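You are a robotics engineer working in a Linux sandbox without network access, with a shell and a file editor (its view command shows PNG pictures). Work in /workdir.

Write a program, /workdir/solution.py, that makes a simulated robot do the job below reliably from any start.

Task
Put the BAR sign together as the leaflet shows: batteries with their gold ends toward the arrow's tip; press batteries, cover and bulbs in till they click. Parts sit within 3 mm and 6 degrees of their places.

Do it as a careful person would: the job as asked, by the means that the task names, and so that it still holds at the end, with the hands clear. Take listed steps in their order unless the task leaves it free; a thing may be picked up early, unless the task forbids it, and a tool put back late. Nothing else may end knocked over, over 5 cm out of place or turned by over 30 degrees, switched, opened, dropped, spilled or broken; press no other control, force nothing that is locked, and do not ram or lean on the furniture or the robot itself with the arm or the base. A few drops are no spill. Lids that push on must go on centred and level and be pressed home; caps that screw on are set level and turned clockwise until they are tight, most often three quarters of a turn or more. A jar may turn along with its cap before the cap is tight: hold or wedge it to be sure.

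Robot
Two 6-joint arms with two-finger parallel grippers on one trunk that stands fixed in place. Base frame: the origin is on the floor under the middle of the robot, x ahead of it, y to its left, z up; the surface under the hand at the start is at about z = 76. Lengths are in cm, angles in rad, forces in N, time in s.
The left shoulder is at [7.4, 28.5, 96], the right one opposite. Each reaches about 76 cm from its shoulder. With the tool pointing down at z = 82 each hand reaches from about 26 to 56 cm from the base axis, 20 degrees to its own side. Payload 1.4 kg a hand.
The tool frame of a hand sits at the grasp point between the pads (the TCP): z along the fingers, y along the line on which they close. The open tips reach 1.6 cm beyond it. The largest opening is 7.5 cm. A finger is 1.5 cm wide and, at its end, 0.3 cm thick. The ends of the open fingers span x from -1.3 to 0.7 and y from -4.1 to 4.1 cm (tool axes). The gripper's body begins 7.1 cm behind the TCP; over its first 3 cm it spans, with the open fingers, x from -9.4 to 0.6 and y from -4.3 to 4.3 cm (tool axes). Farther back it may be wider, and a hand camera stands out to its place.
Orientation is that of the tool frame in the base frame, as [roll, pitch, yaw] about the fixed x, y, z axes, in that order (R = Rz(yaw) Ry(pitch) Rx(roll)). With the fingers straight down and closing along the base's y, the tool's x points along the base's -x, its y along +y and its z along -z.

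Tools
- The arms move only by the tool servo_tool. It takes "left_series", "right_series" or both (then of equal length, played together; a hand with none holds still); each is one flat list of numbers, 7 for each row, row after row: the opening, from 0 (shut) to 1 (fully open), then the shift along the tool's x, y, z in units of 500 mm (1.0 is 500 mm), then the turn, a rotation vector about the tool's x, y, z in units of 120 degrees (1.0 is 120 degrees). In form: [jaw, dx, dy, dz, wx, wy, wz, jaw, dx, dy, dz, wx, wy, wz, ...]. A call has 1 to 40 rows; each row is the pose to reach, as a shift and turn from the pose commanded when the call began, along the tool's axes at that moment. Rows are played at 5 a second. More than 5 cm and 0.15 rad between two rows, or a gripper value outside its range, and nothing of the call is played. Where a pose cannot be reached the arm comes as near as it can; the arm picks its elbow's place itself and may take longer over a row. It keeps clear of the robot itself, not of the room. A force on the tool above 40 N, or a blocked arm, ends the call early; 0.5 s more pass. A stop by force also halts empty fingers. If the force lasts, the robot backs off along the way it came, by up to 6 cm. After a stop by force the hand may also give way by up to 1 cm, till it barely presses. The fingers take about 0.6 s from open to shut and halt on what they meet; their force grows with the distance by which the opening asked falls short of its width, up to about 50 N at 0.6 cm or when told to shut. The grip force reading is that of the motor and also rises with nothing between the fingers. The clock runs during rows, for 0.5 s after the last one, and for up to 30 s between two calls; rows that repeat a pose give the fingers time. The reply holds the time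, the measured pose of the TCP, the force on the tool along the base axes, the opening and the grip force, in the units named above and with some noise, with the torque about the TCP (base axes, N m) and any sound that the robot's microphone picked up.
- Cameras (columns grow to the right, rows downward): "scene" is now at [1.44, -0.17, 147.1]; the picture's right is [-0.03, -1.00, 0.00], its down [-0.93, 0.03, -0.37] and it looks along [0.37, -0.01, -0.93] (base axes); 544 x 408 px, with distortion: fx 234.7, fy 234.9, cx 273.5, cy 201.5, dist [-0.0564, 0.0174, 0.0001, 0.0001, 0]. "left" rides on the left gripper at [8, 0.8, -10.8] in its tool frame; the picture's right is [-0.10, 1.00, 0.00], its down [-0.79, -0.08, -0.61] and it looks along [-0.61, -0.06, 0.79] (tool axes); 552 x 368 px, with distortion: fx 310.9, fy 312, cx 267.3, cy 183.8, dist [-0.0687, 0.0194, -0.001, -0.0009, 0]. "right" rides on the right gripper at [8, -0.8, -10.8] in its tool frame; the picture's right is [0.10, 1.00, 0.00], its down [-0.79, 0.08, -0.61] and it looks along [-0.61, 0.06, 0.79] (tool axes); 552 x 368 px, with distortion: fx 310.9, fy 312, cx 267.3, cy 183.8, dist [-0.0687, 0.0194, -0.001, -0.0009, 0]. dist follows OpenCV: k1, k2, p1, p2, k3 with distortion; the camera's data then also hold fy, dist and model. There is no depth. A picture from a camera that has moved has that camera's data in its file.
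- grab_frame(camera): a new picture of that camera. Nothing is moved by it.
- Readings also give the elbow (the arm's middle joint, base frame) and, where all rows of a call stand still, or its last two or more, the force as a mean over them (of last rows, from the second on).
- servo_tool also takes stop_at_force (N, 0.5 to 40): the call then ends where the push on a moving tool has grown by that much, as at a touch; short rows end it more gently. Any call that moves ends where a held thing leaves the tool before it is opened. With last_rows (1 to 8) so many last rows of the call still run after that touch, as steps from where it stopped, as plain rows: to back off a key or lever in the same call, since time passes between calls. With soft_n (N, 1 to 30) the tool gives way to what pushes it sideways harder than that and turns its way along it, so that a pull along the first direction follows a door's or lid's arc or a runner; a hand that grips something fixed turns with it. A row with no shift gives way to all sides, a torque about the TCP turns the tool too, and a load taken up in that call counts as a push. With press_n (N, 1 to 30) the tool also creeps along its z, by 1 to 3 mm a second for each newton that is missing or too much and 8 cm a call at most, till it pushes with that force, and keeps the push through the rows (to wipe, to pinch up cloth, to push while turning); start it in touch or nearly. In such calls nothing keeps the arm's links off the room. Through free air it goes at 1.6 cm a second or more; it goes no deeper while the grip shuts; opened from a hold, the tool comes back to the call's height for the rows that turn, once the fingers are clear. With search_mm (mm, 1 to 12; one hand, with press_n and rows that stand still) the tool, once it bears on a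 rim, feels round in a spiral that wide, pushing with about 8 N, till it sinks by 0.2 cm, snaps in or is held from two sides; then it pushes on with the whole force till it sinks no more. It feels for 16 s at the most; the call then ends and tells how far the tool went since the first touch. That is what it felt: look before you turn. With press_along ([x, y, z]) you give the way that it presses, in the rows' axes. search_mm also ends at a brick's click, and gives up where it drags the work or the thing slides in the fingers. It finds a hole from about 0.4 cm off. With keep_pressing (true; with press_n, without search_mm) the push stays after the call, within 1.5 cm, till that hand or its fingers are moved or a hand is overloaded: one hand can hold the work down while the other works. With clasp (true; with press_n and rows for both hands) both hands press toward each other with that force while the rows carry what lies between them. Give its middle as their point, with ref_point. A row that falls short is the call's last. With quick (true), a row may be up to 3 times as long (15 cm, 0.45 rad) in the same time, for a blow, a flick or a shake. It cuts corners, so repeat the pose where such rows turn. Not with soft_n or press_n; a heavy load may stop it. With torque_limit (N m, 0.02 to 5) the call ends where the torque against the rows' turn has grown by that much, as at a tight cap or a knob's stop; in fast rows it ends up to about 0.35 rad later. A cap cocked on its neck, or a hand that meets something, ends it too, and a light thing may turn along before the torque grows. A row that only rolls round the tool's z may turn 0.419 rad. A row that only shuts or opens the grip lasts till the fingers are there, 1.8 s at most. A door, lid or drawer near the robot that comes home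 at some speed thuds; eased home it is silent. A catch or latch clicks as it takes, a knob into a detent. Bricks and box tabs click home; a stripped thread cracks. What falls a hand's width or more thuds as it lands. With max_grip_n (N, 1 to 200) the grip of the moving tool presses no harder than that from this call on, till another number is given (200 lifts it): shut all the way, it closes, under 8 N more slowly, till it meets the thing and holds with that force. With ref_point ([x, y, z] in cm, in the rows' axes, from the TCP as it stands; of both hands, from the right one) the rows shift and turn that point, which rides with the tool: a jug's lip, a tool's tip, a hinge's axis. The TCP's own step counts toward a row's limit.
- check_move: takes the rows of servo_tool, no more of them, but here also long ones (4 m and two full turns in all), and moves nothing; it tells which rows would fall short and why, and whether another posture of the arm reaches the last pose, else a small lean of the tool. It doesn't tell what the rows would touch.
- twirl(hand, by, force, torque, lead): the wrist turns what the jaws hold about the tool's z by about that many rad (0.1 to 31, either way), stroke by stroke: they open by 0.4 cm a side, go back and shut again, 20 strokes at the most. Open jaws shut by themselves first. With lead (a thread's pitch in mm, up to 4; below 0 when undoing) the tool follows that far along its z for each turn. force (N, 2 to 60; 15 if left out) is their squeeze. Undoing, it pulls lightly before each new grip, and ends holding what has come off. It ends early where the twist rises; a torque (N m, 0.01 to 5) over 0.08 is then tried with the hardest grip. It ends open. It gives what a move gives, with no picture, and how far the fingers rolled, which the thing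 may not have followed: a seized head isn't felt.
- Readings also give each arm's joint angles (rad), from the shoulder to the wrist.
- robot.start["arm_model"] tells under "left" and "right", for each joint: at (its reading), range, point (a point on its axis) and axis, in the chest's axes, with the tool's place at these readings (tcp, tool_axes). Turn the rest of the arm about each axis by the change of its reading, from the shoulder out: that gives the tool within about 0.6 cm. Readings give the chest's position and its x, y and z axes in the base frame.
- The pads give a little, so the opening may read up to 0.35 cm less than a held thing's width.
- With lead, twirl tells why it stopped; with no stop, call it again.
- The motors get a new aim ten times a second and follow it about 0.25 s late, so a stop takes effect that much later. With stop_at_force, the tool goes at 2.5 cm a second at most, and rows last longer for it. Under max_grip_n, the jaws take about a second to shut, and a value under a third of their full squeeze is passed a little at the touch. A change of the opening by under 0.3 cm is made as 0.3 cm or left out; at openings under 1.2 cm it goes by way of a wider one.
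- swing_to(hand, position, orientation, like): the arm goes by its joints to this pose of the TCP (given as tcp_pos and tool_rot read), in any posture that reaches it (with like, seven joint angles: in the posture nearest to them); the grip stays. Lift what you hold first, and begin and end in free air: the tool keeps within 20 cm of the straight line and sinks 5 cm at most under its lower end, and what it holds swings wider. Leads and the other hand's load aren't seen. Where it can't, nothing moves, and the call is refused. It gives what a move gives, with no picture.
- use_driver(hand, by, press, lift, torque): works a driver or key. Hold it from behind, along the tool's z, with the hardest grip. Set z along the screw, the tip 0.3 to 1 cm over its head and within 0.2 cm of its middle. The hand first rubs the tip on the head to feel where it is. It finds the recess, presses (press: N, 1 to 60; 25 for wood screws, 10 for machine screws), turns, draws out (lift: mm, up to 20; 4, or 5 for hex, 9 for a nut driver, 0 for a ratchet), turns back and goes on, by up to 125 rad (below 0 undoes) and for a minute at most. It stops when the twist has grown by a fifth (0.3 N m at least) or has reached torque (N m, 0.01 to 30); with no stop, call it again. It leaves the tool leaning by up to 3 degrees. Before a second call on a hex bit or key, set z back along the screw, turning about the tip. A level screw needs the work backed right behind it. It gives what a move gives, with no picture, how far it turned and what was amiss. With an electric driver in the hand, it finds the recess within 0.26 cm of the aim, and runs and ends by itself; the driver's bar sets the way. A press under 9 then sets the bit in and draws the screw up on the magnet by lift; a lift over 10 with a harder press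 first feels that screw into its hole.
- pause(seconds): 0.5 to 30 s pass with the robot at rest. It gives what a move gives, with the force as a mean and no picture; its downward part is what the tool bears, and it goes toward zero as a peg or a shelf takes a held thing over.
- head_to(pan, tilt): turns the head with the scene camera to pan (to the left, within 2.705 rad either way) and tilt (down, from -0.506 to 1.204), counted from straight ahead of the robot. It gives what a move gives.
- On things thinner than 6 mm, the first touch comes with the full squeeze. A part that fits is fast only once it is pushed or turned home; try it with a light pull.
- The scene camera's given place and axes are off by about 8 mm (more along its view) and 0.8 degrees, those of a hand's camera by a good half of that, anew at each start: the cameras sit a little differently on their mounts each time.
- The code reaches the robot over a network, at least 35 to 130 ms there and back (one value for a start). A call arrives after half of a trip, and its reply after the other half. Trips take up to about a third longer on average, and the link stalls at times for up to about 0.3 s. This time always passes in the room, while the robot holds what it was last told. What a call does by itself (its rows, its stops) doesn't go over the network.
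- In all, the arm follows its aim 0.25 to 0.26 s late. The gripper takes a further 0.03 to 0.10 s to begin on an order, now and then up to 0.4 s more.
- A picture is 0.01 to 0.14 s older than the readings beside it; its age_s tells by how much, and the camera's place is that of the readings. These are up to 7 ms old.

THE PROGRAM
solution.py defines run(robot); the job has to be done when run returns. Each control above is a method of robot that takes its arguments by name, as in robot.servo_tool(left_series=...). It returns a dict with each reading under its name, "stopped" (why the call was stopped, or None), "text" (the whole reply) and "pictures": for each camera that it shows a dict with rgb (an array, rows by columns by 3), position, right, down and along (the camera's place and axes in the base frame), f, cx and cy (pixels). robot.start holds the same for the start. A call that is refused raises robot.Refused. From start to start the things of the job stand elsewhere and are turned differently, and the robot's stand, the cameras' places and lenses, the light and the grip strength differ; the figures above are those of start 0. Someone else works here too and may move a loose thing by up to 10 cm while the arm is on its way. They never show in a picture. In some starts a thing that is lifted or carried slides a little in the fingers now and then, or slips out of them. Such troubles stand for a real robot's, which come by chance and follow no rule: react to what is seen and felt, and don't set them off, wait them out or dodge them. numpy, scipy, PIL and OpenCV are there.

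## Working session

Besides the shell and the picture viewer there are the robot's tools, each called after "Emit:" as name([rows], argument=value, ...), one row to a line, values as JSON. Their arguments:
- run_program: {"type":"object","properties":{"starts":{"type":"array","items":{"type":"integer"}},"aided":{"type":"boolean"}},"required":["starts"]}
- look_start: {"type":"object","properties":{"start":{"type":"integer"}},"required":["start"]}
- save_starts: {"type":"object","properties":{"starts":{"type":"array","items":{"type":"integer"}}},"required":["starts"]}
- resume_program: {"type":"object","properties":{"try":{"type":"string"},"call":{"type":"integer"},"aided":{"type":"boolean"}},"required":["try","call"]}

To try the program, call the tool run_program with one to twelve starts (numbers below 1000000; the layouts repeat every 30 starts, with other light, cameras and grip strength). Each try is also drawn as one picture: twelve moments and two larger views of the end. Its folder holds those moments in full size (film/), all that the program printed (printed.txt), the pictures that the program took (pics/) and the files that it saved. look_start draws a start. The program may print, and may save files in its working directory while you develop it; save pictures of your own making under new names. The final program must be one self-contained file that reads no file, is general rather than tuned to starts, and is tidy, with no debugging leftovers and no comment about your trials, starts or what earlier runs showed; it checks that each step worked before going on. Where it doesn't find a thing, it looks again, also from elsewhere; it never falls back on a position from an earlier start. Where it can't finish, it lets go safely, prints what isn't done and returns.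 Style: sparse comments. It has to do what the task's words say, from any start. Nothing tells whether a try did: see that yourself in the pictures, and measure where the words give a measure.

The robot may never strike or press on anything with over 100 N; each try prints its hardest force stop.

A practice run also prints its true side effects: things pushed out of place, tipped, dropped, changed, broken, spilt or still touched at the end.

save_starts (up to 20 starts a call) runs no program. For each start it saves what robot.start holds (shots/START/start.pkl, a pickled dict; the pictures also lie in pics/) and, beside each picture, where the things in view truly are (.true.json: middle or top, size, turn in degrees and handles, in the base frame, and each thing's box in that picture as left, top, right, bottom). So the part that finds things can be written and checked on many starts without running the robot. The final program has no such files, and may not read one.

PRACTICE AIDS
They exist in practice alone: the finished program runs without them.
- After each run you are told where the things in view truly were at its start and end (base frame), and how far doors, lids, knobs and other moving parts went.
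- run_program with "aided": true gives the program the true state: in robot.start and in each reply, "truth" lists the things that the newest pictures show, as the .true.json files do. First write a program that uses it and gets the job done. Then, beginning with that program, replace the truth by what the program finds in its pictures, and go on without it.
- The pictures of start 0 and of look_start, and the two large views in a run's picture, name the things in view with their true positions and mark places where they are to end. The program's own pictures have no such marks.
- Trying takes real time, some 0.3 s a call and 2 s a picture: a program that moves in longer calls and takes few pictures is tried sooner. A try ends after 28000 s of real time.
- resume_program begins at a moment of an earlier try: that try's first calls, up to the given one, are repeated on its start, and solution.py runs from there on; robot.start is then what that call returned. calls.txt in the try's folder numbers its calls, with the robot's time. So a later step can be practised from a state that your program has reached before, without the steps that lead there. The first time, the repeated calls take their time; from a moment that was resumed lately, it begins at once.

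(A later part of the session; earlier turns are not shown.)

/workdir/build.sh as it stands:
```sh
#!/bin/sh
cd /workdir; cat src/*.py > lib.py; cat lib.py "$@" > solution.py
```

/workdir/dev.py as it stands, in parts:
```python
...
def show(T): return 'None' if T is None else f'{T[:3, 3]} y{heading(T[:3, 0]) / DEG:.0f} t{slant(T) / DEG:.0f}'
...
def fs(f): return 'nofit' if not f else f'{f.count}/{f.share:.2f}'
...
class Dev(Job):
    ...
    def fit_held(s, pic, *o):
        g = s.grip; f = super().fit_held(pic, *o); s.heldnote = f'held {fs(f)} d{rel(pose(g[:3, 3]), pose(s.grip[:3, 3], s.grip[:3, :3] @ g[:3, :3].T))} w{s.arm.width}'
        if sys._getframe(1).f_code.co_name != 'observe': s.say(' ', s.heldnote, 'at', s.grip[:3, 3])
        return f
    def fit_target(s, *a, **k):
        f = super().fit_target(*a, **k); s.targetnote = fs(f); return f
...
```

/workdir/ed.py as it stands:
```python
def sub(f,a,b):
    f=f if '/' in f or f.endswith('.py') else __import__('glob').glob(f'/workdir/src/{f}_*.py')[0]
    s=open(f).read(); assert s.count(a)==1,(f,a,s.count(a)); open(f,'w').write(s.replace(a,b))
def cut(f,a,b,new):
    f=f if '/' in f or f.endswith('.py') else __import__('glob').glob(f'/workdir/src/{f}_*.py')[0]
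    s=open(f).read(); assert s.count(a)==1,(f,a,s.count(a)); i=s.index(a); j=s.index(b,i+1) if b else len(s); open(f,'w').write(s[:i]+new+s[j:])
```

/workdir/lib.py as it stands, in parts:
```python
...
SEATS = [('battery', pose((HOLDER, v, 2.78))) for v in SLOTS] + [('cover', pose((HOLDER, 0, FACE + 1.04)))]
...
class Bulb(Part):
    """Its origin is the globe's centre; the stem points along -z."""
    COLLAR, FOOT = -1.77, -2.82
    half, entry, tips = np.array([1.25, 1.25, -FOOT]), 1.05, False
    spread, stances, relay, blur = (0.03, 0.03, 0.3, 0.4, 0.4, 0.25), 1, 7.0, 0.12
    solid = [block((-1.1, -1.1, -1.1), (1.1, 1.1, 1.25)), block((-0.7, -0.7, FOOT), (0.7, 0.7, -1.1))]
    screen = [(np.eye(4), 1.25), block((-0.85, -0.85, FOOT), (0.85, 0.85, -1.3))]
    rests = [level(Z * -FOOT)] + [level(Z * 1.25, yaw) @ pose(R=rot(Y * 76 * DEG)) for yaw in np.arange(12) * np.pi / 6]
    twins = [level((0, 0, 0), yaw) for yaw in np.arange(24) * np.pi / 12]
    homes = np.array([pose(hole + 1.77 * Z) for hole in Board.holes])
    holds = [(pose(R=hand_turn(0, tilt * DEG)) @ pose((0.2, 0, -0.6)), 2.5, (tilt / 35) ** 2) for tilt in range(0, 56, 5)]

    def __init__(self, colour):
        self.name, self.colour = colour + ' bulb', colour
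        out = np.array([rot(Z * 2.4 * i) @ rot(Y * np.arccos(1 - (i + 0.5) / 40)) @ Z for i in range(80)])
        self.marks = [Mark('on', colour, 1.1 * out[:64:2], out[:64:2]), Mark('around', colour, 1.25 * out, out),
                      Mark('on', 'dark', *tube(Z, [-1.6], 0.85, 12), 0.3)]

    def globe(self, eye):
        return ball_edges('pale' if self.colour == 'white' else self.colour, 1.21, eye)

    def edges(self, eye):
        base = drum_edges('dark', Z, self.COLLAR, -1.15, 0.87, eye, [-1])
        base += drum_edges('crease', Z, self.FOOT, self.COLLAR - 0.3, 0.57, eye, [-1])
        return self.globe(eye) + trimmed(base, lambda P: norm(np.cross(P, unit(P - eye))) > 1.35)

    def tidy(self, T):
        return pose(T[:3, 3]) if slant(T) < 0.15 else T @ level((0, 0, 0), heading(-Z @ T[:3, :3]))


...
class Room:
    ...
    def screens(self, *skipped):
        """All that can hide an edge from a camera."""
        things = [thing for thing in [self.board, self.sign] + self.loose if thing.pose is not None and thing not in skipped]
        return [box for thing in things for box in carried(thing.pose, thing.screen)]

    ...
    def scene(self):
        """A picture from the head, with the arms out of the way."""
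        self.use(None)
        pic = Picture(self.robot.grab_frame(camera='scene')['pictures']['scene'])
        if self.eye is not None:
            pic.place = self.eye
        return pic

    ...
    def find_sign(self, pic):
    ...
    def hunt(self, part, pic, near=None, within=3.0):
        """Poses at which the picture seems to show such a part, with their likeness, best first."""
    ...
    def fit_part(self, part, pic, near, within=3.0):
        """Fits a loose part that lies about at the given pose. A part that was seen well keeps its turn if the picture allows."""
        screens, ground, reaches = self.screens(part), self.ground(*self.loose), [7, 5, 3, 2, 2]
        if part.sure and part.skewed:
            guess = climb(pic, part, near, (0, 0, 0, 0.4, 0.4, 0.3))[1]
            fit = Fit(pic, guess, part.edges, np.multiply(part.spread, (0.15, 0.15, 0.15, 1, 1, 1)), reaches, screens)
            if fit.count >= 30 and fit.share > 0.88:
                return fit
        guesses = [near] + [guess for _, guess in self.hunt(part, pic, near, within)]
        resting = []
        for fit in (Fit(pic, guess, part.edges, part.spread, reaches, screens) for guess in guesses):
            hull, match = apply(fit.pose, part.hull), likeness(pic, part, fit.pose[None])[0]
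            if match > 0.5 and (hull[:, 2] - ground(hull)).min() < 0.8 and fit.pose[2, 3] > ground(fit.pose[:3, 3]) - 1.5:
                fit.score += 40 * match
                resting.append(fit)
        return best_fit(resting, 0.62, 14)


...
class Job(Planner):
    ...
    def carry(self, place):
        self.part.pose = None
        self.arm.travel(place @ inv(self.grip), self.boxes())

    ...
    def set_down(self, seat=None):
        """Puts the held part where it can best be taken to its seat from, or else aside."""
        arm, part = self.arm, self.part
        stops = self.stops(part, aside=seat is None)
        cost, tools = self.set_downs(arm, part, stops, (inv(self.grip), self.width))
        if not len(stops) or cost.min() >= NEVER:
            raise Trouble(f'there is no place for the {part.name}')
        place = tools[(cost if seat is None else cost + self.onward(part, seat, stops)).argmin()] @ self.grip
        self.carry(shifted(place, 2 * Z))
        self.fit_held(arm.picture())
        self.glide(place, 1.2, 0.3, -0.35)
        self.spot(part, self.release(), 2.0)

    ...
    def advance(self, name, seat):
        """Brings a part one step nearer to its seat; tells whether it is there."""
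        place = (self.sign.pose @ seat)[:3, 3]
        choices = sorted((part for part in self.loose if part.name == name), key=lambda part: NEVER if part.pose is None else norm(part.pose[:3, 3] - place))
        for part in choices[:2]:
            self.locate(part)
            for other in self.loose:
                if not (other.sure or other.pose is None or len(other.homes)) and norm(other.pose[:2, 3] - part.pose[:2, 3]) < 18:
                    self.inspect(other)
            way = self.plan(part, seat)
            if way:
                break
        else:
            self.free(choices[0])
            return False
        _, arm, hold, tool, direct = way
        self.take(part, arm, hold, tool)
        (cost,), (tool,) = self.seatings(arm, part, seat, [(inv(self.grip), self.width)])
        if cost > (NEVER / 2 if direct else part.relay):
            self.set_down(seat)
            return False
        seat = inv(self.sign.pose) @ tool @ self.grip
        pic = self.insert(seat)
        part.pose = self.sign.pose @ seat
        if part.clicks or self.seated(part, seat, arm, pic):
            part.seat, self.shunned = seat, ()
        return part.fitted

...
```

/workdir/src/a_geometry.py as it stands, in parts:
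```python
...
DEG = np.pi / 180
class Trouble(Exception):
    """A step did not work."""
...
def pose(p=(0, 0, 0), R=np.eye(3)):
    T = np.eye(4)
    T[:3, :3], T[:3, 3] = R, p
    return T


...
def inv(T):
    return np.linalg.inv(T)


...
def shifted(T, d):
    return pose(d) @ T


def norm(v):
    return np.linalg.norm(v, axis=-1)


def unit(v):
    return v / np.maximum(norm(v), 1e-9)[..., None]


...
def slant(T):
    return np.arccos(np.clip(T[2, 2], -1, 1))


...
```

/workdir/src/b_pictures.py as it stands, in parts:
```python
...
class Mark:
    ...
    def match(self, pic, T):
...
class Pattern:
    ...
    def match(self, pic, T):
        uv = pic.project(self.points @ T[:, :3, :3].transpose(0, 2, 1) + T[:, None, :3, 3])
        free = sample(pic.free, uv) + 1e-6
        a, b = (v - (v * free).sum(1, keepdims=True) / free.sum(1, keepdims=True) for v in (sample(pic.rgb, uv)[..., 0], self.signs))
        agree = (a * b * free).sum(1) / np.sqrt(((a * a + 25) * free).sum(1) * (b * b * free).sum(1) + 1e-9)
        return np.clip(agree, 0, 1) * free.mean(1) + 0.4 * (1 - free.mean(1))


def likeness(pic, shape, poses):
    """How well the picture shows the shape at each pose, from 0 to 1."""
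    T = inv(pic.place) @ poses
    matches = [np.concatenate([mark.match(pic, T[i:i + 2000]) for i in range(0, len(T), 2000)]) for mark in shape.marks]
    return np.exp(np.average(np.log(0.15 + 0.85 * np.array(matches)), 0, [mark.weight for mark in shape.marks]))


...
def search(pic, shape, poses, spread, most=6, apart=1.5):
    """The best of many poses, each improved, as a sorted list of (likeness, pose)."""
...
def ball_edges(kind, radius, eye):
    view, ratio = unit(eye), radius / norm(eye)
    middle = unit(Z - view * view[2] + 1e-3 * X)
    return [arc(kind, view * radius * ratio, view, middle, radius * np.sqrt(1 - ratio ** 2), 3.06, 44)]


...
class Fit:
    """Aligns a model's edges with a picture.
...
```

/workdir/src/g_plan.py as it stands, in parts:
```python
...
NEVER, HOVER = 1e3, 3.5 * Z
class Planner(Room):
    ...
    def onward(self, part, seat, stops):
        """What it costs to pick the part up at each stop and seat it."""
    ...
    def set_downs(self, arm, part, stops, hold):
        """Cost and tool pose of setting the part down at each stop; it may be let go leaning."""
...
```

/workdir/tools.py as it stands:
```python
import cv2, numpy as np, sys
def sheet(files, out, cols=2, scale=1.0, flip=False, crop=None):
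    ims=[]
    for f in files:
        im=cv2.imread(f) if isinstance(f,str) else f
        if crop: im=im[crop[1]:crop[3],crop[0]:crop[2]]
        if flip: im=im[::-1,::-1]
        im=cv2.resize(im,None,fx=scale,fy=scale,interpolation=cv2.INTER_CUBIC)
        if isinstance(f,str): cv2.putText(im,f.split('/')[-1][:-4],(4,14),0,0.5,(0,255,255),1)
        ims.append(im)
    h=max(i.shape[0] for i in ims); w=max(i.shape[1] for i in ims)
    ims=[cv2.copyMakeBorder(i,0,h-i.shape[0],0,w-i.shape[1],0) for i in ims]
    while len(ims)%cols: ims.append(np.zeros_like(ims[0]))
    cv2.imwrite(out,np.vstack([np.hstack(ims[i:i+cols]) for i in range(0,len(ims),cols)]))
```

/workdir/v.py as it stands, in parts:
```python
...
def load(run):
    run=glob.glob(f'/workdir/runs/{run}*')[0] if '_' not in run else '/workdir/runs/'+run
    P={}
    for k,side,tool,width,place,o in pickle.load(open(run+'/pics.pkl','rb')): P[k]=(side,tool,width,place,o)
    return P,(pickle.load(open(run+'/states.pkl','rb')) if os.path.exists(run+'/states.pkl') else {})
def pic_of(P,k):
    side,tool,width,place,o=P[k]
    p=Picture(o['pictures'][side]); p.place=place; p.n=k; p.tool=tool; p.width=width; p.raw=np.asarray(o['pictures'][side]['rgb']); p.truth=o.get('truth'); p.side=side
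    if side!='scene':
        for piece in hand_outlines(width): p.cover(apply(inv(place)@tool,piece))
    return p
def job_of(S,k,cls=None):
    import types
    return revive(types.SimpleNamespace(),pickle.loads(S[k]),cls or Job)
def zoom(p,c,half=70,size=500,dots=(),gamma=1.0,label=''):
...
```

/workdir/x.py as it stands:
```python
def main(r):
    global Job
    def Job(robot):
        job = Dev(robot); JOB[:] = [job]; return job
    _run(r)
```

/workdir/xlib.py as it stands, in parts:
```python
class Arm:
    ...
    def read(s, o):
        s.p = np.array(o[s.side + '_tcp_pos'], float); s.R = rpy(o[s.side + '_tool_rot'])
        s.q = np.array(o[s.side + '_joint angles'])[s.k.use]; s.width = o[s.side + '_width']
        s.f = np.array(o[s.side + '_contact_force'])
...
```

View /workdir/v/a.png

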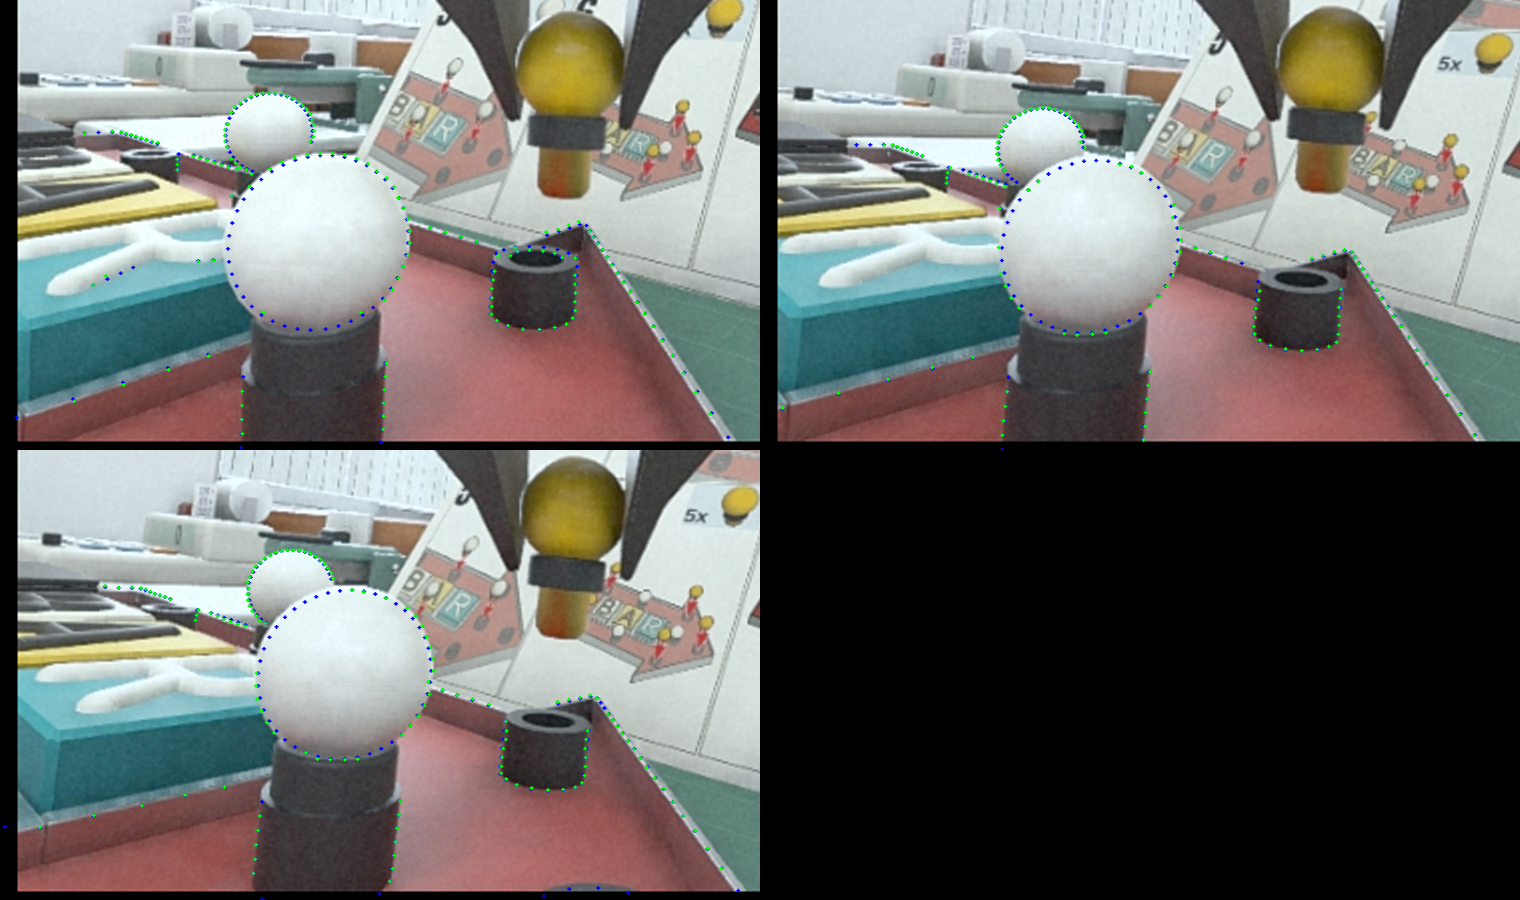

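```bash
cd /workdir; python3 - <<'E'
from ed import *
sub('d',"""    def globe(self, eye):
        return ball_edges('pale' if self.colour == 'white' else self.colour, 1.21, eye)""","""    def globe(self, eye):
        return ball_edges('pale' if self.colour == 'white' else self.colour, 1.24 if self.fitted else 1.21, eye)""")
E
./build.sh dev.py x.py; cat > t32.py <<'E'
# regression: offsets at the first two observations against the truth
from v import *
import re
def cases(run,pat):
    txt=open(f'runs/{run}/out.txt').read().split('ADVANCE ')
    for blk in txt[1:]:
        if not re.match('.*?'+pat,blk.split('\n')[0]) or not ('pressed True' in blk or 'seated True' in blk): continue
        obs=[(int(m[1]),np.array(m[2].split(),float),np.array(m[3].split(','),float),m) for m in re.finditer(r'(?m)^(\d+) +obs \[(.*?)\].* T\[(.*?)\]',blk)]
        held=int(re.search(r'(?m)^(\d+) +held',blk)[1]); uv=np.array(re.search(r'\[(.*?)\]',blk)[1].split(),float)
        yield blk.split(' [')[0],uv,held,obs
E=[]
for run in sys.argv[2:]:
    P,S=load(run)
    for name,uv,held,obs in cases(run,sys.argv[1]):
        seat=[s for n,s in SEATS if n==name and norm(s[:2,3]-uv)<.1][0]
        j=job_of(S,held); j.fit_held(pic_of(P,held),j.grip); g=anchor=j.grip; out=[]
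        later=[t for k in sorted(P) if k>obs[-1][0] for t in (P[k][4].get('truth') or []) if 'centre' in t and norm(np.array(t['centre'])-obs[-1][2])<.8 and t['name']!='arrow sign']
        final=np.array(later[0]['centre']) if later else obs[-1][2]
        for k,o,T,m in obs[:2]:
            p=pic_of(P,k); j=job_of(S,k); j.grip,j.anchor=g,anchor; h=j.fit_held(p); g=j.grip; t=time.time(); f=j.fit_target(j.sign,j.arm,p); t=time.time()-t
            if not f: out.append('nofit'); continue
            ray=unit((j.part.pose-p.place)[:3,3]); side=unit(np.cross(Z,ray)); fwd=unit(ray*(1,1,0))
            d=(j.part.pose-f.pose@seat)[:3,3]-(T-final); old=o-(T-final)
            E.append([d@fwd*10,d@side*10,d[2]*10,old@fwd*10,f.share]); out.append(f'{np.round(E[-1][:3],1)} old {old@fwd*10:.1f} {fs(f)} was {re.search(r"sign (.*?) ",m[0])[1]} {t:.1f}s')
        print(run[4:],held,name[:6],uv,f'v{np.arccos(-ray[2])/DEG:.0f}',' | '.join(out))
E=np.array(E); print(E.mean(0),E.std(0))
E
python3 t31.py | tail -3; python3 t32.py bulb 025_start12 025_start2 025_start5
```

```text
464 144/0.78 [ 0.19 -0.56  2.67] true [ 0.  -0.6  2.7]
485 129/0.82 [-0.23 -0.49  3.25] true [-0.3 -0.5  3.2]
506 134/0.86 [-0.26 -0.28  3.07] true [-0.3 -0.2  3.1]
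start12 248 white  [0. 5.] v68 [0.3 0.6 0.8] old 1.4 318/0.92 was 290/0.91 0.2s | [ 0.5  0.3 -0.3] old 1.5 320/0.89 was 287/0.88 0.1s
start12 286 white  [10.2  0. ] v64 [ 0.6  0.5 -0.7] old 2.5 344/0.95 was 276/0.97 0.1s | [ 0.8 -0.   0.2] old 2.5 331/0.91 was 266/0.93 0.1s
start12 423 white  [ 0. -5.] v49 [0.1 0.2 0.4] old 1.6 544/0.94 was 442/0.94 0.1s | [0.2 0.2 0. ] old 1.6 502/0.93 was 371/0.93 0.1s
start12 471 yellow [9.6 6. ] v82 [0.6 0.1 0.2] old 1.4 142/0.83 was 65/0.92 0.2s | [ 1.8  0.8 -0.2] old 2.6 203/0.81 was 99/0.84 0.3s
start12 501 yellow [-8.5  5. ] v68 [ 0.4  0.2 -0.7] old 1.7 295/0.93 was 94/0.97 0.1s | [ 1.3 -0.2 -0.5] old 2.6 285/0.94 was 162/0.96 0.1s
start12 524 yellow [15.  0.] v80 [0.9 0.5 0.2] old 1.8 397/0.86 was 196/0.74 0.1s | [ 1.3  0.3 -0.5] old 2.1 294/0.85 was 259/0.71 0.3s
start12 561 yellow [ 9.6 -6. ] v55 [-1.7 -0.1  0.9] old 2.8 446/0.95 was 313/0.97 0.1s | [-1.6  0.1  0.6] old 3.0 377/0.92 was 231/0.94 0.1s
start12 617 yellow [-8.5 -5. ] v49 [ 0.5 -0.5 -0.8] old 2.4 545/0.97 was 239/1.00 0.1s | [ 0.7 -0.1 -0.2] old 2.5 474/0.91 was 240/0.92 0.1s
start2 271 white  [0. 5.] v63 [-0.9  2.4 -0.3] old 0.8 322/0.92 was 293/0.92 0.1s | [-0.7  1.8 -0.1] old 1.0 325/0.92 was 313/0.93 0.1s
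start2 294 white  [10.2  0. ] v67 [-0.3  0.2 -0.2] old 1.4 502/0.82 was 390/0.79 0.3s | [-0.5 -0.3  0.6] old 1.2 488/0.81 was 432/0.79 0.3s
start2 344 white  [ 0. -5.] v49 [-1.8 -0.2  1.3] old -1.3 427/0.93 was 340/0.90 0.1s | [-1.1 -1.  -0.1] old -0.7 414/0.90 was 323/0.88 0.1s
start2 369 yellow [9.6 6. ] v80 [ 0.6 -1.1  0.5] old 1.0 314/0.82 was 111/0.79 0.3s | [ 0.3 -0.7 -0.4] old 0.8 250/0.76 was nofit 0.3s
start2 407 yellow [-8.5  5. ] v60 [ 0.6 -0.6 -1. ] old 3.3 310/0.94 was 238/0.90 0.2s | [ 1.   0.3 -0.1] old 3.4 279/0.92 was 247/0.95 0.1s
start2 430 yellow [15.  0.] v60 [-0.7 -1.2  0.7] old 1.2 545/0.81 was 242/0.84 0.4s | [-0.4 -0.9 -0.1] old 0.6 438/0.76 was 293/0.74 0.3s
start2 452 yellow [ 9.6 -6. ] v59 [-0.  -0.3 -0.8] old 1.0 362/0.87 was 153/0.93 0.1s | [-0.  -0.4 -0.8] old 1.0 350/0.87 was 150/0.91 0.1s
start2 496 yellow [-8.5 -5. ] v46 [-0.5  0.2  0.4] old 0.7 542/0.93 was 248/0.90 0.1s | [-0.6  1.   0.6] old 0.8 498/0.94 was 251/0.88 0.1s
start5 294 white  [0. 5.] v81 [ 0.1 -0.1 -0. ] old 0.9 237/0.85 was 156/0.88 0.1s | [ 0.5 -0.6  0.1] old 1.4 282/0.84 was 159/0.86 0.3s
start5 317 white  [10.2  0. ] v79 [ 1.2 -0.1 -0. ] old 1.7 416/0.86 was 422/0.74 0.3s | [ 1.8 -0.2 -0.1] old 2.0 337/0.83 was 379/0.68 0.3s
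start5 357 white  [ 0. -5.] v59 [ 0.6 -0.3 -0.6] old 2.5 471/0.91 was 359/0.94 0.1s | [0.7 0.3 0.2] old 2.2 419/0.91 was 324/0.91 0.1s
[ 0.17  0.03 -0.02  1.61  0.88] [0.87 0.69 0.53 0.98 0.06]
```

```bash
cd /workdir; cat > t33.py <<'E'
from v import *
P,S=load('025_start8'); ims=[]
for k in (33,37,39):
    job=job_of(S,k); p=pic_of(P,k); part=min(job.parts[:2],key=lambda b:abs(b.pose[1,3]-12))
    guesses=[(0,part.pose)]+job.hunt(part,p,part.pose,3.5)
    for l,g in guesses:
        f=Fit(p,g,part.edges,part.spread,[7,5,3,2,2],job.screens(part)); T=inv(p.place)@f.pose[None]
        print(k,round(l,2),show(f.pose),fs(f),round(f.score),likeness(p,part,f.pose[None]).round(2),[m.match(p,T)[0].round(2) for m in part.marks])
    ims.append(zoom(p,part.pose[:3,3],90,500,[],.8))
p=pic_of(P,43); ims.append(zoom(p,(280,170),90,500,[],.8))
cv2.imwrite('v/a.png',np.hstack(ims))
E
python3 t33.py
```

```text
33 0 [42.16 12.14 77.19] y-155 t13 57/0.84 39 [0.93] [np.float64(1.0), np.float64(1.0), np.float64(1.0), np.float64(0.54)]
33 0.99 [42.17 12.13 77.17] y-155 t13 58/0.85 40 [0.94] [np.float64(1.0), np.float64(1.0), np.float64(1.0), np.float64(0.55)]
33 0.98 [42.23 12.09 77.05] y-155 t12 55/0.81 35 [0.95] [np.float64(1.0), np.float64(1.0), np.float64(1.0), np.float64(0.61)]
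33 0.88 [43.61 12.77 77.47] y25 t18 62/0.91 54 [0.77] [np.float64(1.0), np.float64(1.0), np.float64(1.0), np.float64(0.0)]
33 0.87 [42.15 12.1  77.14] y-169 t16 48/0.71 25 [0.87] [np.float64(1.0), np.float64(0.99), np.float64(0.67), np.float64(0.51)]
33 0.71 [43.28 12.1  76.7 ] y7 t2 26/0.38 -17 [0.64] [np.float64(0.86), np.float64(0.93), np.float64(0.43), np.float64(0.0)]
33 0.68 [43.55 12.68 77.7 ] y6 t1 24/0.35 -22 [0.7] [np.float64(0.88), np.float64(0.83), np.float64(1.0), np.float64(0.0)]
33 0.63 [43.65 13.04 77.72] y-118 t32 17/0.25 -34 [0.62] [np.float64(0.49), np.float64(0.98), np.float64(0.95), np.float64(0.0)]
33 0.6 [41.73 12.72 76.78] y117 t0 16/0.24 -36 [0.6] [np.float64(0.5), np.float64(0.83), np.float64(1.0), np.float64(0.0)]
37 0 [43.66 12.8  77.66] y26 t9 46/0.68 22 [0.77] [np.float64(1.0), np.float64(0.98), np.float64(1.0), np.float64(0.0)]
37 1.0 [42.41 12.18 77.36] y-154 t11 57/0.84 43 [0.94] [np.float64(1.0), np.float64(0.98), np.float64(0.67), np.float64(1.0)]
37 0.84 [43.35 12.68 77.81] y27 t20 44/0.65 17 [0.77] [np.float64(1.0), np.float64(0.99), np.float64(1.0), np.float64(0.0)]
37 0.83 [43.36 12.07 76.63] y-140 t2 22/0.32 -24 [0.78] [np.float64(0.96), np.float64(0.69), np.float64(0.67), np.float64(0.54)]
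37 0.76 [45.08 13.06 77.81] y1 t7 18/0.26 -35 [0.66] [np.float64(0.55), np.float64(0.75), np.float64(1.0), np.float64(0.16)]
37 0.65 [43.96 12.36 76.66] y70 t2 19/0.28 -31 [0.54] [np.float64(0.5), np.float64(0.65), np.float64(0.77), np.float64(0.0)]
37 0.6 [43.96 12.71 77.96] y112 t22 13/0.19 -43 [0.59] [np.float64(0.46), np.float64(0.84), np.float64(1.0), np.float64(0.0)]
37 0.6 [42.75 12.35 77.28] y132 t15 17/0.25 -34 [0.6] [np.float64(0.5), np.float64(0.81), np.float64(1.0), np.float64(0.0)]
37 0.6 [43.08 12.76 76.75] y-48 t1 16/0.24 -36 [0.6] [np.float64(0.5), np.float64(0.83), np.float64(1.0), np.float64(0.0)]
39 0 [42.39 12.18 77.4 ] y-154 t7 53/0.78 37 [0.95] [np.float64(1.0), np.float64(0.98), np.float64(0.71), np.float64(1.0)]
39 1.0 [42.24 12.1  77.25] y-154 t17 60/0.88 51 [1.] [np.float64(1.0), np.float64(0.99), np.float64(1.0), np.float64(1.0)]
39 0.92 [42.38 12.16 77.  ] y-154 t10 50/0.74 25 [0.94] [np.float64(1.0), np.float64(0.98), np.float64(0.67), np.float64(1.0)]
39 0.85 [43.54 12.75 77.7 ] y26 t14 46/0.68 23 [0.77] [np.float64(1.0), np.float64(0.99), np.float64(1.0), np.float64(0.0)]
39 0.75 [43.66 13.01 77.59] y-0 t24 14/0.21 -40 [0.71] [np.float64(0.61), np.float64(0.83), np.float64(1.0), np.float64(0.2)]
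39 0.74 [45.27 12.98 77.79] y4 t10 16/0.24 -38 [0.61] [np.float64(0.52), np.float64(0.81), np.float64(0.71), np.float64(0.1)]
39 0.71 [44.36 13.68 77.95] y63 t4 10/0.18 -35 [0.67] [np.float64(0.57), np.float64(0.68), np.float64(0.83), np.float64(0.37)]
39 0.7 [43.71 13.21 76.63] y-167 t3 24/0.35 -20 [0.65] [np.float64(0.95), np.float64(0.64), np.float64(0.63), np.float64(0.05)]
39 0.61 [42.82 13.32 76.8 ] y113 t0 15/0.22 -38 [0.61] [np.float64(0.5), np.float64(0.84), np.float64(1.0), np.float64(0.01)]
```

View /workdir/v/a.png

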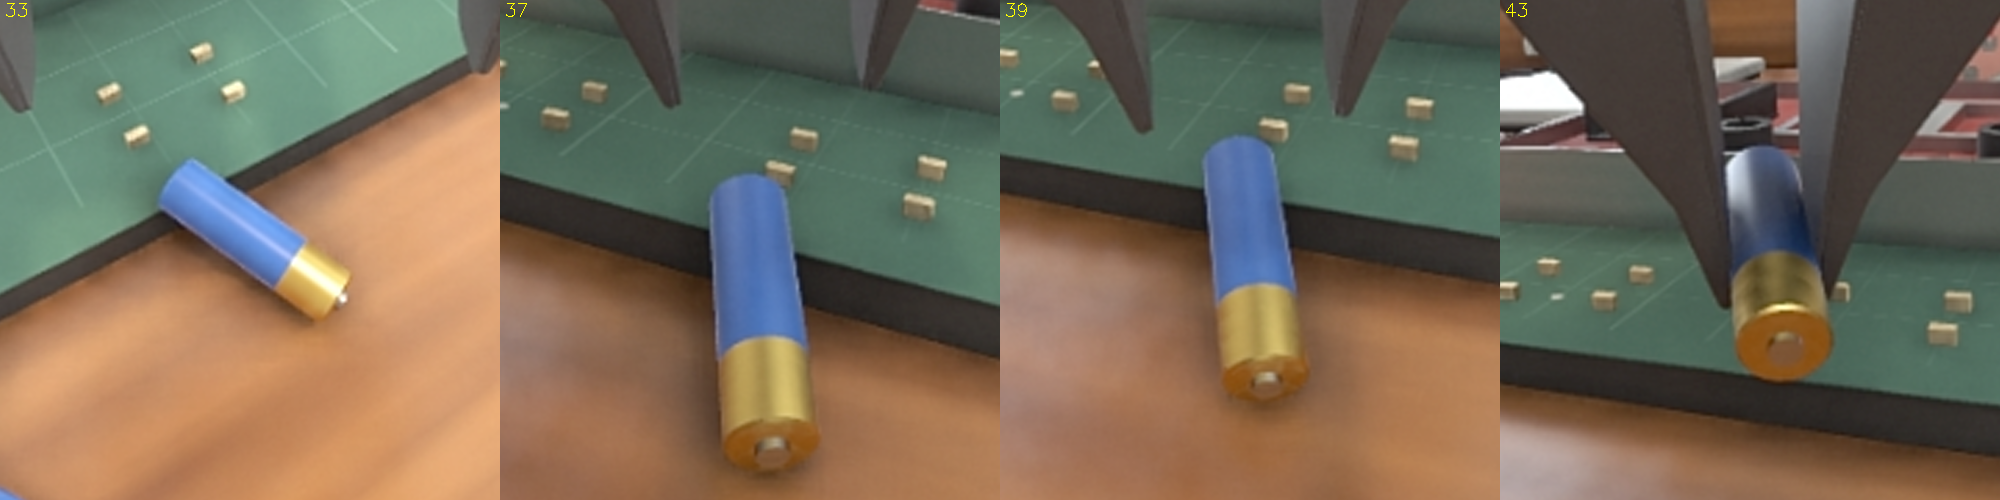

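```bash
cd /workdir; python3 - <<'E'
from ed import *
sub('f',"fit.score += 40 * match","fit.score += 150 * match - 15 * slant(fit.pose) * (not part.tips)")
cut('h',"""        stops = self.stops(part, aside=seat is None)""","""        self.carry(shifted(place, 2 * Z))""","""        if not self.sign.sure:
            self.find_sign(self.scene())
        for lift, aside in itertools.product((0, 0.35, 0.8), (seat is None, seat is not None)):
            stops = self.stops(part, aside)
            cost, tools = self.set_downs(arm, part, shifted(stops, lift * Z), (inv(self.grip), self.width))
            if len(stops) and cost.min() < NEVER:
                break
        else:
            raise Trouble(f'there is no place for the {part.name}')
        place = tools[(cost if seat is None else cost + self.onward(part, seat, stops)).argmin()] @ self.grip
""")
sub('h',"""        choices = sorted((part for part in self.loose if part.name == name), key=lambda part: NEVER if part.pose is None else norm(part.pose[:3, 3] - place))
""","""        choices = sorted((part for part in self.loose if part.name == name),
                         key=lambda part: NEVER if part.pose is None else norm(part.pose[:3, 3] - place) + 4 * part.pose[0, 3] - 60 * part.sure)
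""")
sub('d',"""    spread, stances, relay, blur = (0.03, 0.03, 0.3, 0.4, 0.4, 0.25), 1, 7.0, 0.12""","""    spread, stances, relay, blur = (0.03, 0.03, 0.3, 0.4, 0.4, 0.25), 1, 7.0, 0.12""")
E
./build.sh dev.py x.py
grep -n "def least" -A8 src/g_plan.py | head -12
```

```text
37:    def least(self, arm, places, turns, extra, holds, room, boxes, spare=0.015):
38-        """For each place and hold, the least cost over the turns of the part, and the tool pose that gives it."""
39-        tools = places[:, None, None] @ np.array(turns)[None, None] @ np.array([hold[0] for hold in holds])[None, :, None]
40-        openings = np.minimum(np.round(np.array([[hold[1] + room] for hold in holds]) * 4) / 4, FULL)
41-        cost = self.costs(arm, tools, openings, boxes, spare) + extra
42-        best = cost.argmin(2)
43-        i, j = np.indices(best.shape)
44-        return cost[i, j, best], tools[i, j, best]
45-
```

Emit:
run_program(starts=[8,5,3,6], aided=true)

```text
start 8: the program ran to its end; ended at 1054 s after 624 calls; force stops 0; side effects: none; picture: runs/026_start8/film.png
truly, at the start (base frame, cm): cream letter tile middle [71.5, -25.9, 78.2], turned 61.0 degrees; yellow letter tile middle [62.3, -30.5, 78.2], turned -82.0 degrees; teal letter tile middle [65.2, -49.8, 78.0], turned 27.0 degrees; yellow globe bulb middle [48.9, -26.5, 79.9], turned -90.0 degrees; yellow globe bulb middle [54.7, -26.5, 79.9], turned -90.0 degrees; white globe bulb middle [48.9, -38.5, 79.9], turned -90.0 degrees; white globe bulb middle [54.7, -38.5, 79.9], turned -90.0 degrees; yellow globe bulb middle [54.7, -32.5, 79.9], turned -90.0 degrees; yellow globe bulb middle [54.7, -44.5, 79.9], turned -90.0 degrees; white globe bulb middle [48.9, -44.5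, 79.9], turned -90.0 degrees; yellow globe bulb middle [48.9, -32.5, 79.9], turned -90.0 degrees; battery middle [43.4, 12.4, 77.3], turned -154.0 degrees; battery middle [39.7, 21.7, 76.7], turned 122.0 degrees; battery cover middle [76.4, -44.4, 78.0], turned 85.0 degrees; blunt pencil middle [47.5, -70.1, 76.4], turned -91.0 degrees; blunt pencil middle [49.7, -70.1, 76.4], turned -90.0 degrees
truly, at the end (base frame, cm): cream letter tile middle [61.0, 15.9, 80.0], turned -90.0 degrees; yellow letter tile middle [61.0, 10.5, 80.0], turned -89.0 degrees; teal letter tile middle [61.0, 5.1, 80.0], turned -90.0 degrees; yellow globe bulb middle [39.7, -36.2, 78.0], turned -118.0 degrees; yellow globe bulb middle [34.5, -44.1, 78.0], turned -150.0 degrees; white globe bulb middle [61.0, -0.1, 81.2], turned -106.0 degrees; white globe bulb middle [54.7, -38.5, 79.9], turned -90.0 degrees; yellow globe bulb middle [34.6, -40.1, 78.0], turned -120.0 degrees; yellow globe bulb middle [39.7, -28.2, 78.0], turned -105.0 degrees; white globe bulb middle [66.0, 10.1, 81.2], turned -61.0 degrees; yellow globe bulb middle [34.7, -31.9, 78.0], turned -120.0 degrees; battery cover middle [61.0, 23.4, 80.1], turned -90.0 degrees; teal t-shirt middle [34.1, 63.9, 79.1], its own corners (two of the hem, then the upper outer ends) [[30.9, 62.8, 76.9], [33.5, 62.1, 76.1], [39.9, 55.3, 76.1], [31.4, 73.9, 76.2]], the middle of its top edge [38.5, 65.6, 76.2], 21% lying open; folded booklet middle [56.0, 53.0, 76.1], turned 5.0 degrees; blunt pencil middle [47.5, -70.1, 76.4], turned -91.0 degrees; top left desk drawer middle [35.5, 59.6, 59.5], slid to 0.0 (shut 0.0, open 29.7)
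truly, parts that move: coin tube rack slides from 0 (shut) to 40 (open) mm: -0 at the start, -0 to -0 on the way, -0 at the end; coin sorter crank turns from 0 (shut) to 360 (open) degrees: -0 at the start, -0 to -0 on the way, -0 at the end; top left desk drawer slides from 0 (shut) to 297 (open) mm: 0 at the start, 0 to 0 on the way, 0 at the end; top right desk drawer slides from 0 (shut) to 297 (open) mm: 0 at the start, 0 to 0 on the way, 0 at the end

start 5: the program ran to its end; ended at 1047 s after 651 calls; force stops 0; side effects: none; picture: runs/026_start5/film.png
truly, at the start (base frame, cm): cream letter tile middle [71.3, -33.0, 78.2], turned -177.0 degrees; yellow letter tile middle [62.3, -27.9, 78.2], turned 156.0 degrees; teal letter tile middle [61.7, -45.0, 78.2], turned -90.0 degrees; yellow globe bulb middle [48.9, -26.5, 79.9], turned -90.0 degrees; yellow globe bulb middle [54.7, -26.5, 79.9], turned -90.0 degrees; white globe bulb middle [48.9, -38.5, 79.9], turned -90.0 degrees; white globe bulb middle [54.7, -38.5, 79.9], turned -90.0 degrees; yellow globe bulb middle [54.7, -32.5, 79.9], turned -90.0 degrees; yellow globe bulb middle [54.7, -44.5, 79.9], turned -90.0 degrees; white globe bulb middle [48.9, -44.5, 79.9], turned -90.0 degrees; yellow globe bulb middle [48.9, -32.5, 79.9], turned -90.0 degrees; battery middle [48.7, 12.0, 77.9], turned -90.0 degrees; battery middle [43.3, 17.5, 76.7], turned 85.0 degrees; battery cover middle [70.1, -49.5, 78.1], turned -4.0 degrees; arrow sign middle [61.0, 9.9, 78.8], turned -90.0 degrees; green project board middle [60.5, -10.5, 77.5], turned -90.0 degrees
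truly, at the end (base frame, cm): cream letter tile middle [60.9, 15.9, 80.0], turned -90.0 degrees; yellow letter tile middle [60.9, 10.5, 80.0], turned -90.0 degrees; teal letter tile middle [60.9, 5.1, 80.0], turned -90.0 degrees; yellow globe bulb middle [65.9, 18.7, 81.2], turned -13.0 degrees; yellow globe bulb middle [54.9, 0.6, 81.2], turned -62.0 degrees; white globe bulb middle [65.9, 10.2, 81.2], turned -28.0 degrees; white globe bulb middle [55.9, 10.2, 81.2], turned 15.0 degrees; yellow globe bulb middle [66.9, 0.6, 81.2], turned -85.0 degrees; yellow globe bulb middle [55.9, 18.7, 81.2], turned 17.0 degrees; white globe bulb middle [60.9, 0.0, 81.2], turned -60.0 degrees; yellow globe bulb middle [60.9, -4.8, 81.2], turned -104.0 degrees; battery cover middle [60.9, 23.5, 80.1], turned 90.0 degrees; teal t-shirt middle [34.1, 63.9, 79.1], its own corners (two of the hem, then the upper outer ends) [[30.9, 62.8, 76.9], [33.5, 62.1, 76.1], [39.9, 55.3, 76.1], [31.4, 73.9, 76.2]], the middle of its top edge [38.5, 65.6, 76.2], 21% lying open; folded booklet middle [56.0, 53.0, 76.1], turned 5.0 degrees; top left desk drawer middle [35.5, 59.6, 59.5], slid to 0.0 (shut 0.0, open 29.7); blunt pencil middle [47.5, -70.1, 76.4], turned -91.0 degrees
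truly, parts that move: coin tube rack slides from 0 (shut) to 40 (open) mm: -0 at the start, -0 to -0 on the way, -0 at the end; top right desk drawer slides from 0 (shut) to 297 (open) mm: 0 at the start, 0 to 0 on the way, 0 at the end; top left desk drawer slides from 0 (shut) to 297 (open) mm: 0 at the start, 0 to 0 on the way, 0 at the end

start 3: the program ran to its end; ended at 1085 s after 595 calls; force stops 3, the hardest at 40 N; side effects: none; picture: runs/026_start3/film.png
truly, at the start (base frame, cm): cream letter tile middle [63.5, -23.7, 78.2], turned 165.0 degrees; yellow letter tile middle [70.8, -23.8, 78.2], turned 82.0 degrees; teal letter tile middle [71.1, -30.6, 78.2], turned 9.0 degrees; yellow globe bulb middle [48.9, -16.5, 79.9], turned -90.0 degrees; yellow globe bulb middle [54.7, -16.5, 79.9], turned -90.0 degrees; white globe bulb middle [48.9, -28.5, 79.9], turned -90.0 degrees; white globe bulb middle [54.7, -28.5, 79.9], turned -90.0 degrees; yellow globe bulb middle [54.7, -22.5, 79.9], turned -90.0 degrees; yellow globe bulb middle [54.7, -34.5, 79.9], turned -90.0 degrees; white globe bulb middle [48.9, -34.5, 79.9], turned -90.0 degrees; yellow globe bulb middle [48.9, -22.5, 79.9], turned -90.0 degrees; battery middle [42.3, 19.4, 76.7], turned 114.0 degrees; battery middle [40.1, 32.9, 76.7], turned -143.0 degrees; battery cover middle [70.3, -39.4, 78.2], turned 102.0 degrees; blunt pencil middle [47.5, -60.1, 76.4], turned -91.0 degrees; blunt pencil middle [49.7, -60.1, 76.4], turned -90.0 degrees
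truly, at the end (base frame, cm): cream letter tile middle [61.0, 25.9, 80.0], turned -90.0 degrees; yellow letter tile middle [61.0, 20.4, 80.0], turned -90.0 degrees; teal letter tile middle [61.0, 15.1, 80.0], turned -90.0 degrees; yellow globe bulb middle [48.9, -16.5, 79.9], turned -90.0 degrees; yellow globe bulb middle [54.7, -16.5, 79.9], turned -90.0 degrees; white globe bulb middle [66.0, 20.1, 81.2], turned 2.0 degrees; white globe bulb middle [54.7, -28.5, 79.9], turned -90.0 degrees; yellow globe bulb middle [54.7, -22.5, 79.9], turned -90.0 degrees; yellow globe bulb middle [54.7, -34.5, 79.9], turned -90.0 degrees; white globe bulb middle [34.6, -0.6, 78.0], turned 158.0 degrees; yellow globe bulb middle [48.9, -22.5, 79.9], turned -90.0 degrees; battery cover middle [61.0, 33.4, 80.1], turned 90.0 degrees; teal t-shirt middle [34.1, 73.9, 79.1], its own corners (two of the hem, then the upper outer ends) [[30.9, 72.8, 76.9], [33.5, 72.2, 76.1], [39.9, 65.3, 76.1], [31.4, 83.9, 76.2]], the middle of its top edge [38.4, 75.6, 76.2], 21% lying open; blunt pencil middle [47.5, -60.1, 76.4], turned -91.0 degrees; blunt pencil middle [49.7, -60.1, 76.4], turned -90.0 degrees; top right desk drawer middle [35.5, -52.0, 59.5], slid to 0.0 (shut 0.0, open 29.7)
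truly, parts that move: coin tube rack slides from 0 (shut) to 40 (open) mm: -0 at the start, -0 to -0 on the way, -0 at the end; coin sorter crank turns from 0 (shut) to 360 (open) degrees: -0 at the start, -0 to -0 on the way, -0 at the end; top right desk drawer slides from 0 (shut) to 297 (open) mm: 0 at the start, 0 to 0 on the way, 0 at the end

start 6: the program ran to its end; ended at 987 s after 537 calls; force stops 0; side effects: none; picture: runs/026_start6/film.png
truly, at the start (base frame, cm): cream letter tile middle [56.7, -32.0, 78.2], turned -90.0 degrees; yellow letter tile middle [61.1, -23.2, 78.2], turned 35.0 degrees; teal letter tile middle [55.2, -38.9, 78.2], turned -93.0 degrees; yellow globe bulb middle [43.9, -21.5, 79.9], turned -90.0 degrees; yellow globe bulb middle [49.7, -21.5, 79.9], turned -90.0 degrees; white globe bulb middle [43.9, -33.5, 79.9], turned -90.0 degrees; white globe bulb middle [49.7, -33.5, 79.9], turned -90.0 degrees; yellow globe bulb middle [49.7, -27.5, 79.9], turned -90.0 degrees; yellow globe bulb middle [49.7, -39.5, 79.9], turned -90.0 degrees; white globe bulb middle [43.9, -39.5, 79.9], turned -90.0 degrees; yellow globe bulb middle [43.9, -27.5, 79.9], turned -90.0 degrees; battery middle [37.8, 17.2, 76.7], turned 159.0 degrees; battery middle [37.5, 29.9, 76.7], turned 78.0 degrees; battery cover middle [70.4, -42.1, 78.0], turned -22.0 degrees; blunt pencil middle [42.5, -65.1, 76.4], turned -91.0 degrees; blunt pencil middle [44.7, -65.1, 76.4], turned -90.0 degrees
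truly, at the end (base frame, cm): cream letter tile middle [56.0, 20.9, 80.0], turned -90.0 degrees; yellow letter tile middle [56.0, 15.4, 80.0], turned -90.0 degrees; teal letter tile middle [56.0, 10.1, 80.0], turned -90.0 degrees; yellow globe bulb middle [62.0, 5.5, 81.2], turned -44.0 degrees; yellow globe bulb middle [56.0, 0.1, 81.2], turned -74.0 degrees; white globe bulb middle [61.0, 15.1, 81.2], turned 1.0 degrees; white globe bulb middle [51.0, 15.1, 81.2], turned 111.0 degrees; yellow globe bulb middle [50.0, 5.5, 81.2], turned -59.0 degrees; yellow globe bulb middle [51.0, 23.6, 81.2], turned -165.0 degrees; white globe bulb middle [56.0, 4.9, 81.2], turned 61.0 degrees; yellow globe bulb middle [61.0, 23.6, 81.2], turned -13.0 degrees; battery cover middle [56.0, 28.4, 80.1], turned 90.0 degrees; teal t-shirt middle [29.1, 68.9, 79.1], its own corners (two of the hem, then the upper outer ends) [[25.9, 67.8, 76.9], [28.5, 67.1, 76.1], [34.9, 60.3, 76.1], [26.4, 78.9, 76.2]], the middle of its top edge [33.5, 70.6, 76.2], 21% lying open; blunt pencil middle [42.5, -65.1, 76.4], turned -91.0 degrees; blunt pencil middle [44.7, -65.1, 76.4], turned -90.0 degrees; folded booklet middle [51.0, 58.0, 76.1], turned 5.0 degrees
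truly, parts that move: coin tube rack slides from 0 (shut) to 40 (open) mm: -0 at the start, -0 to -0 on the way, -0 at the end; coin sorter crank turns from 0 (shut) to 360 (open) degrees: -0 at the start, -0 to -0 on the way, -0 at the end
```

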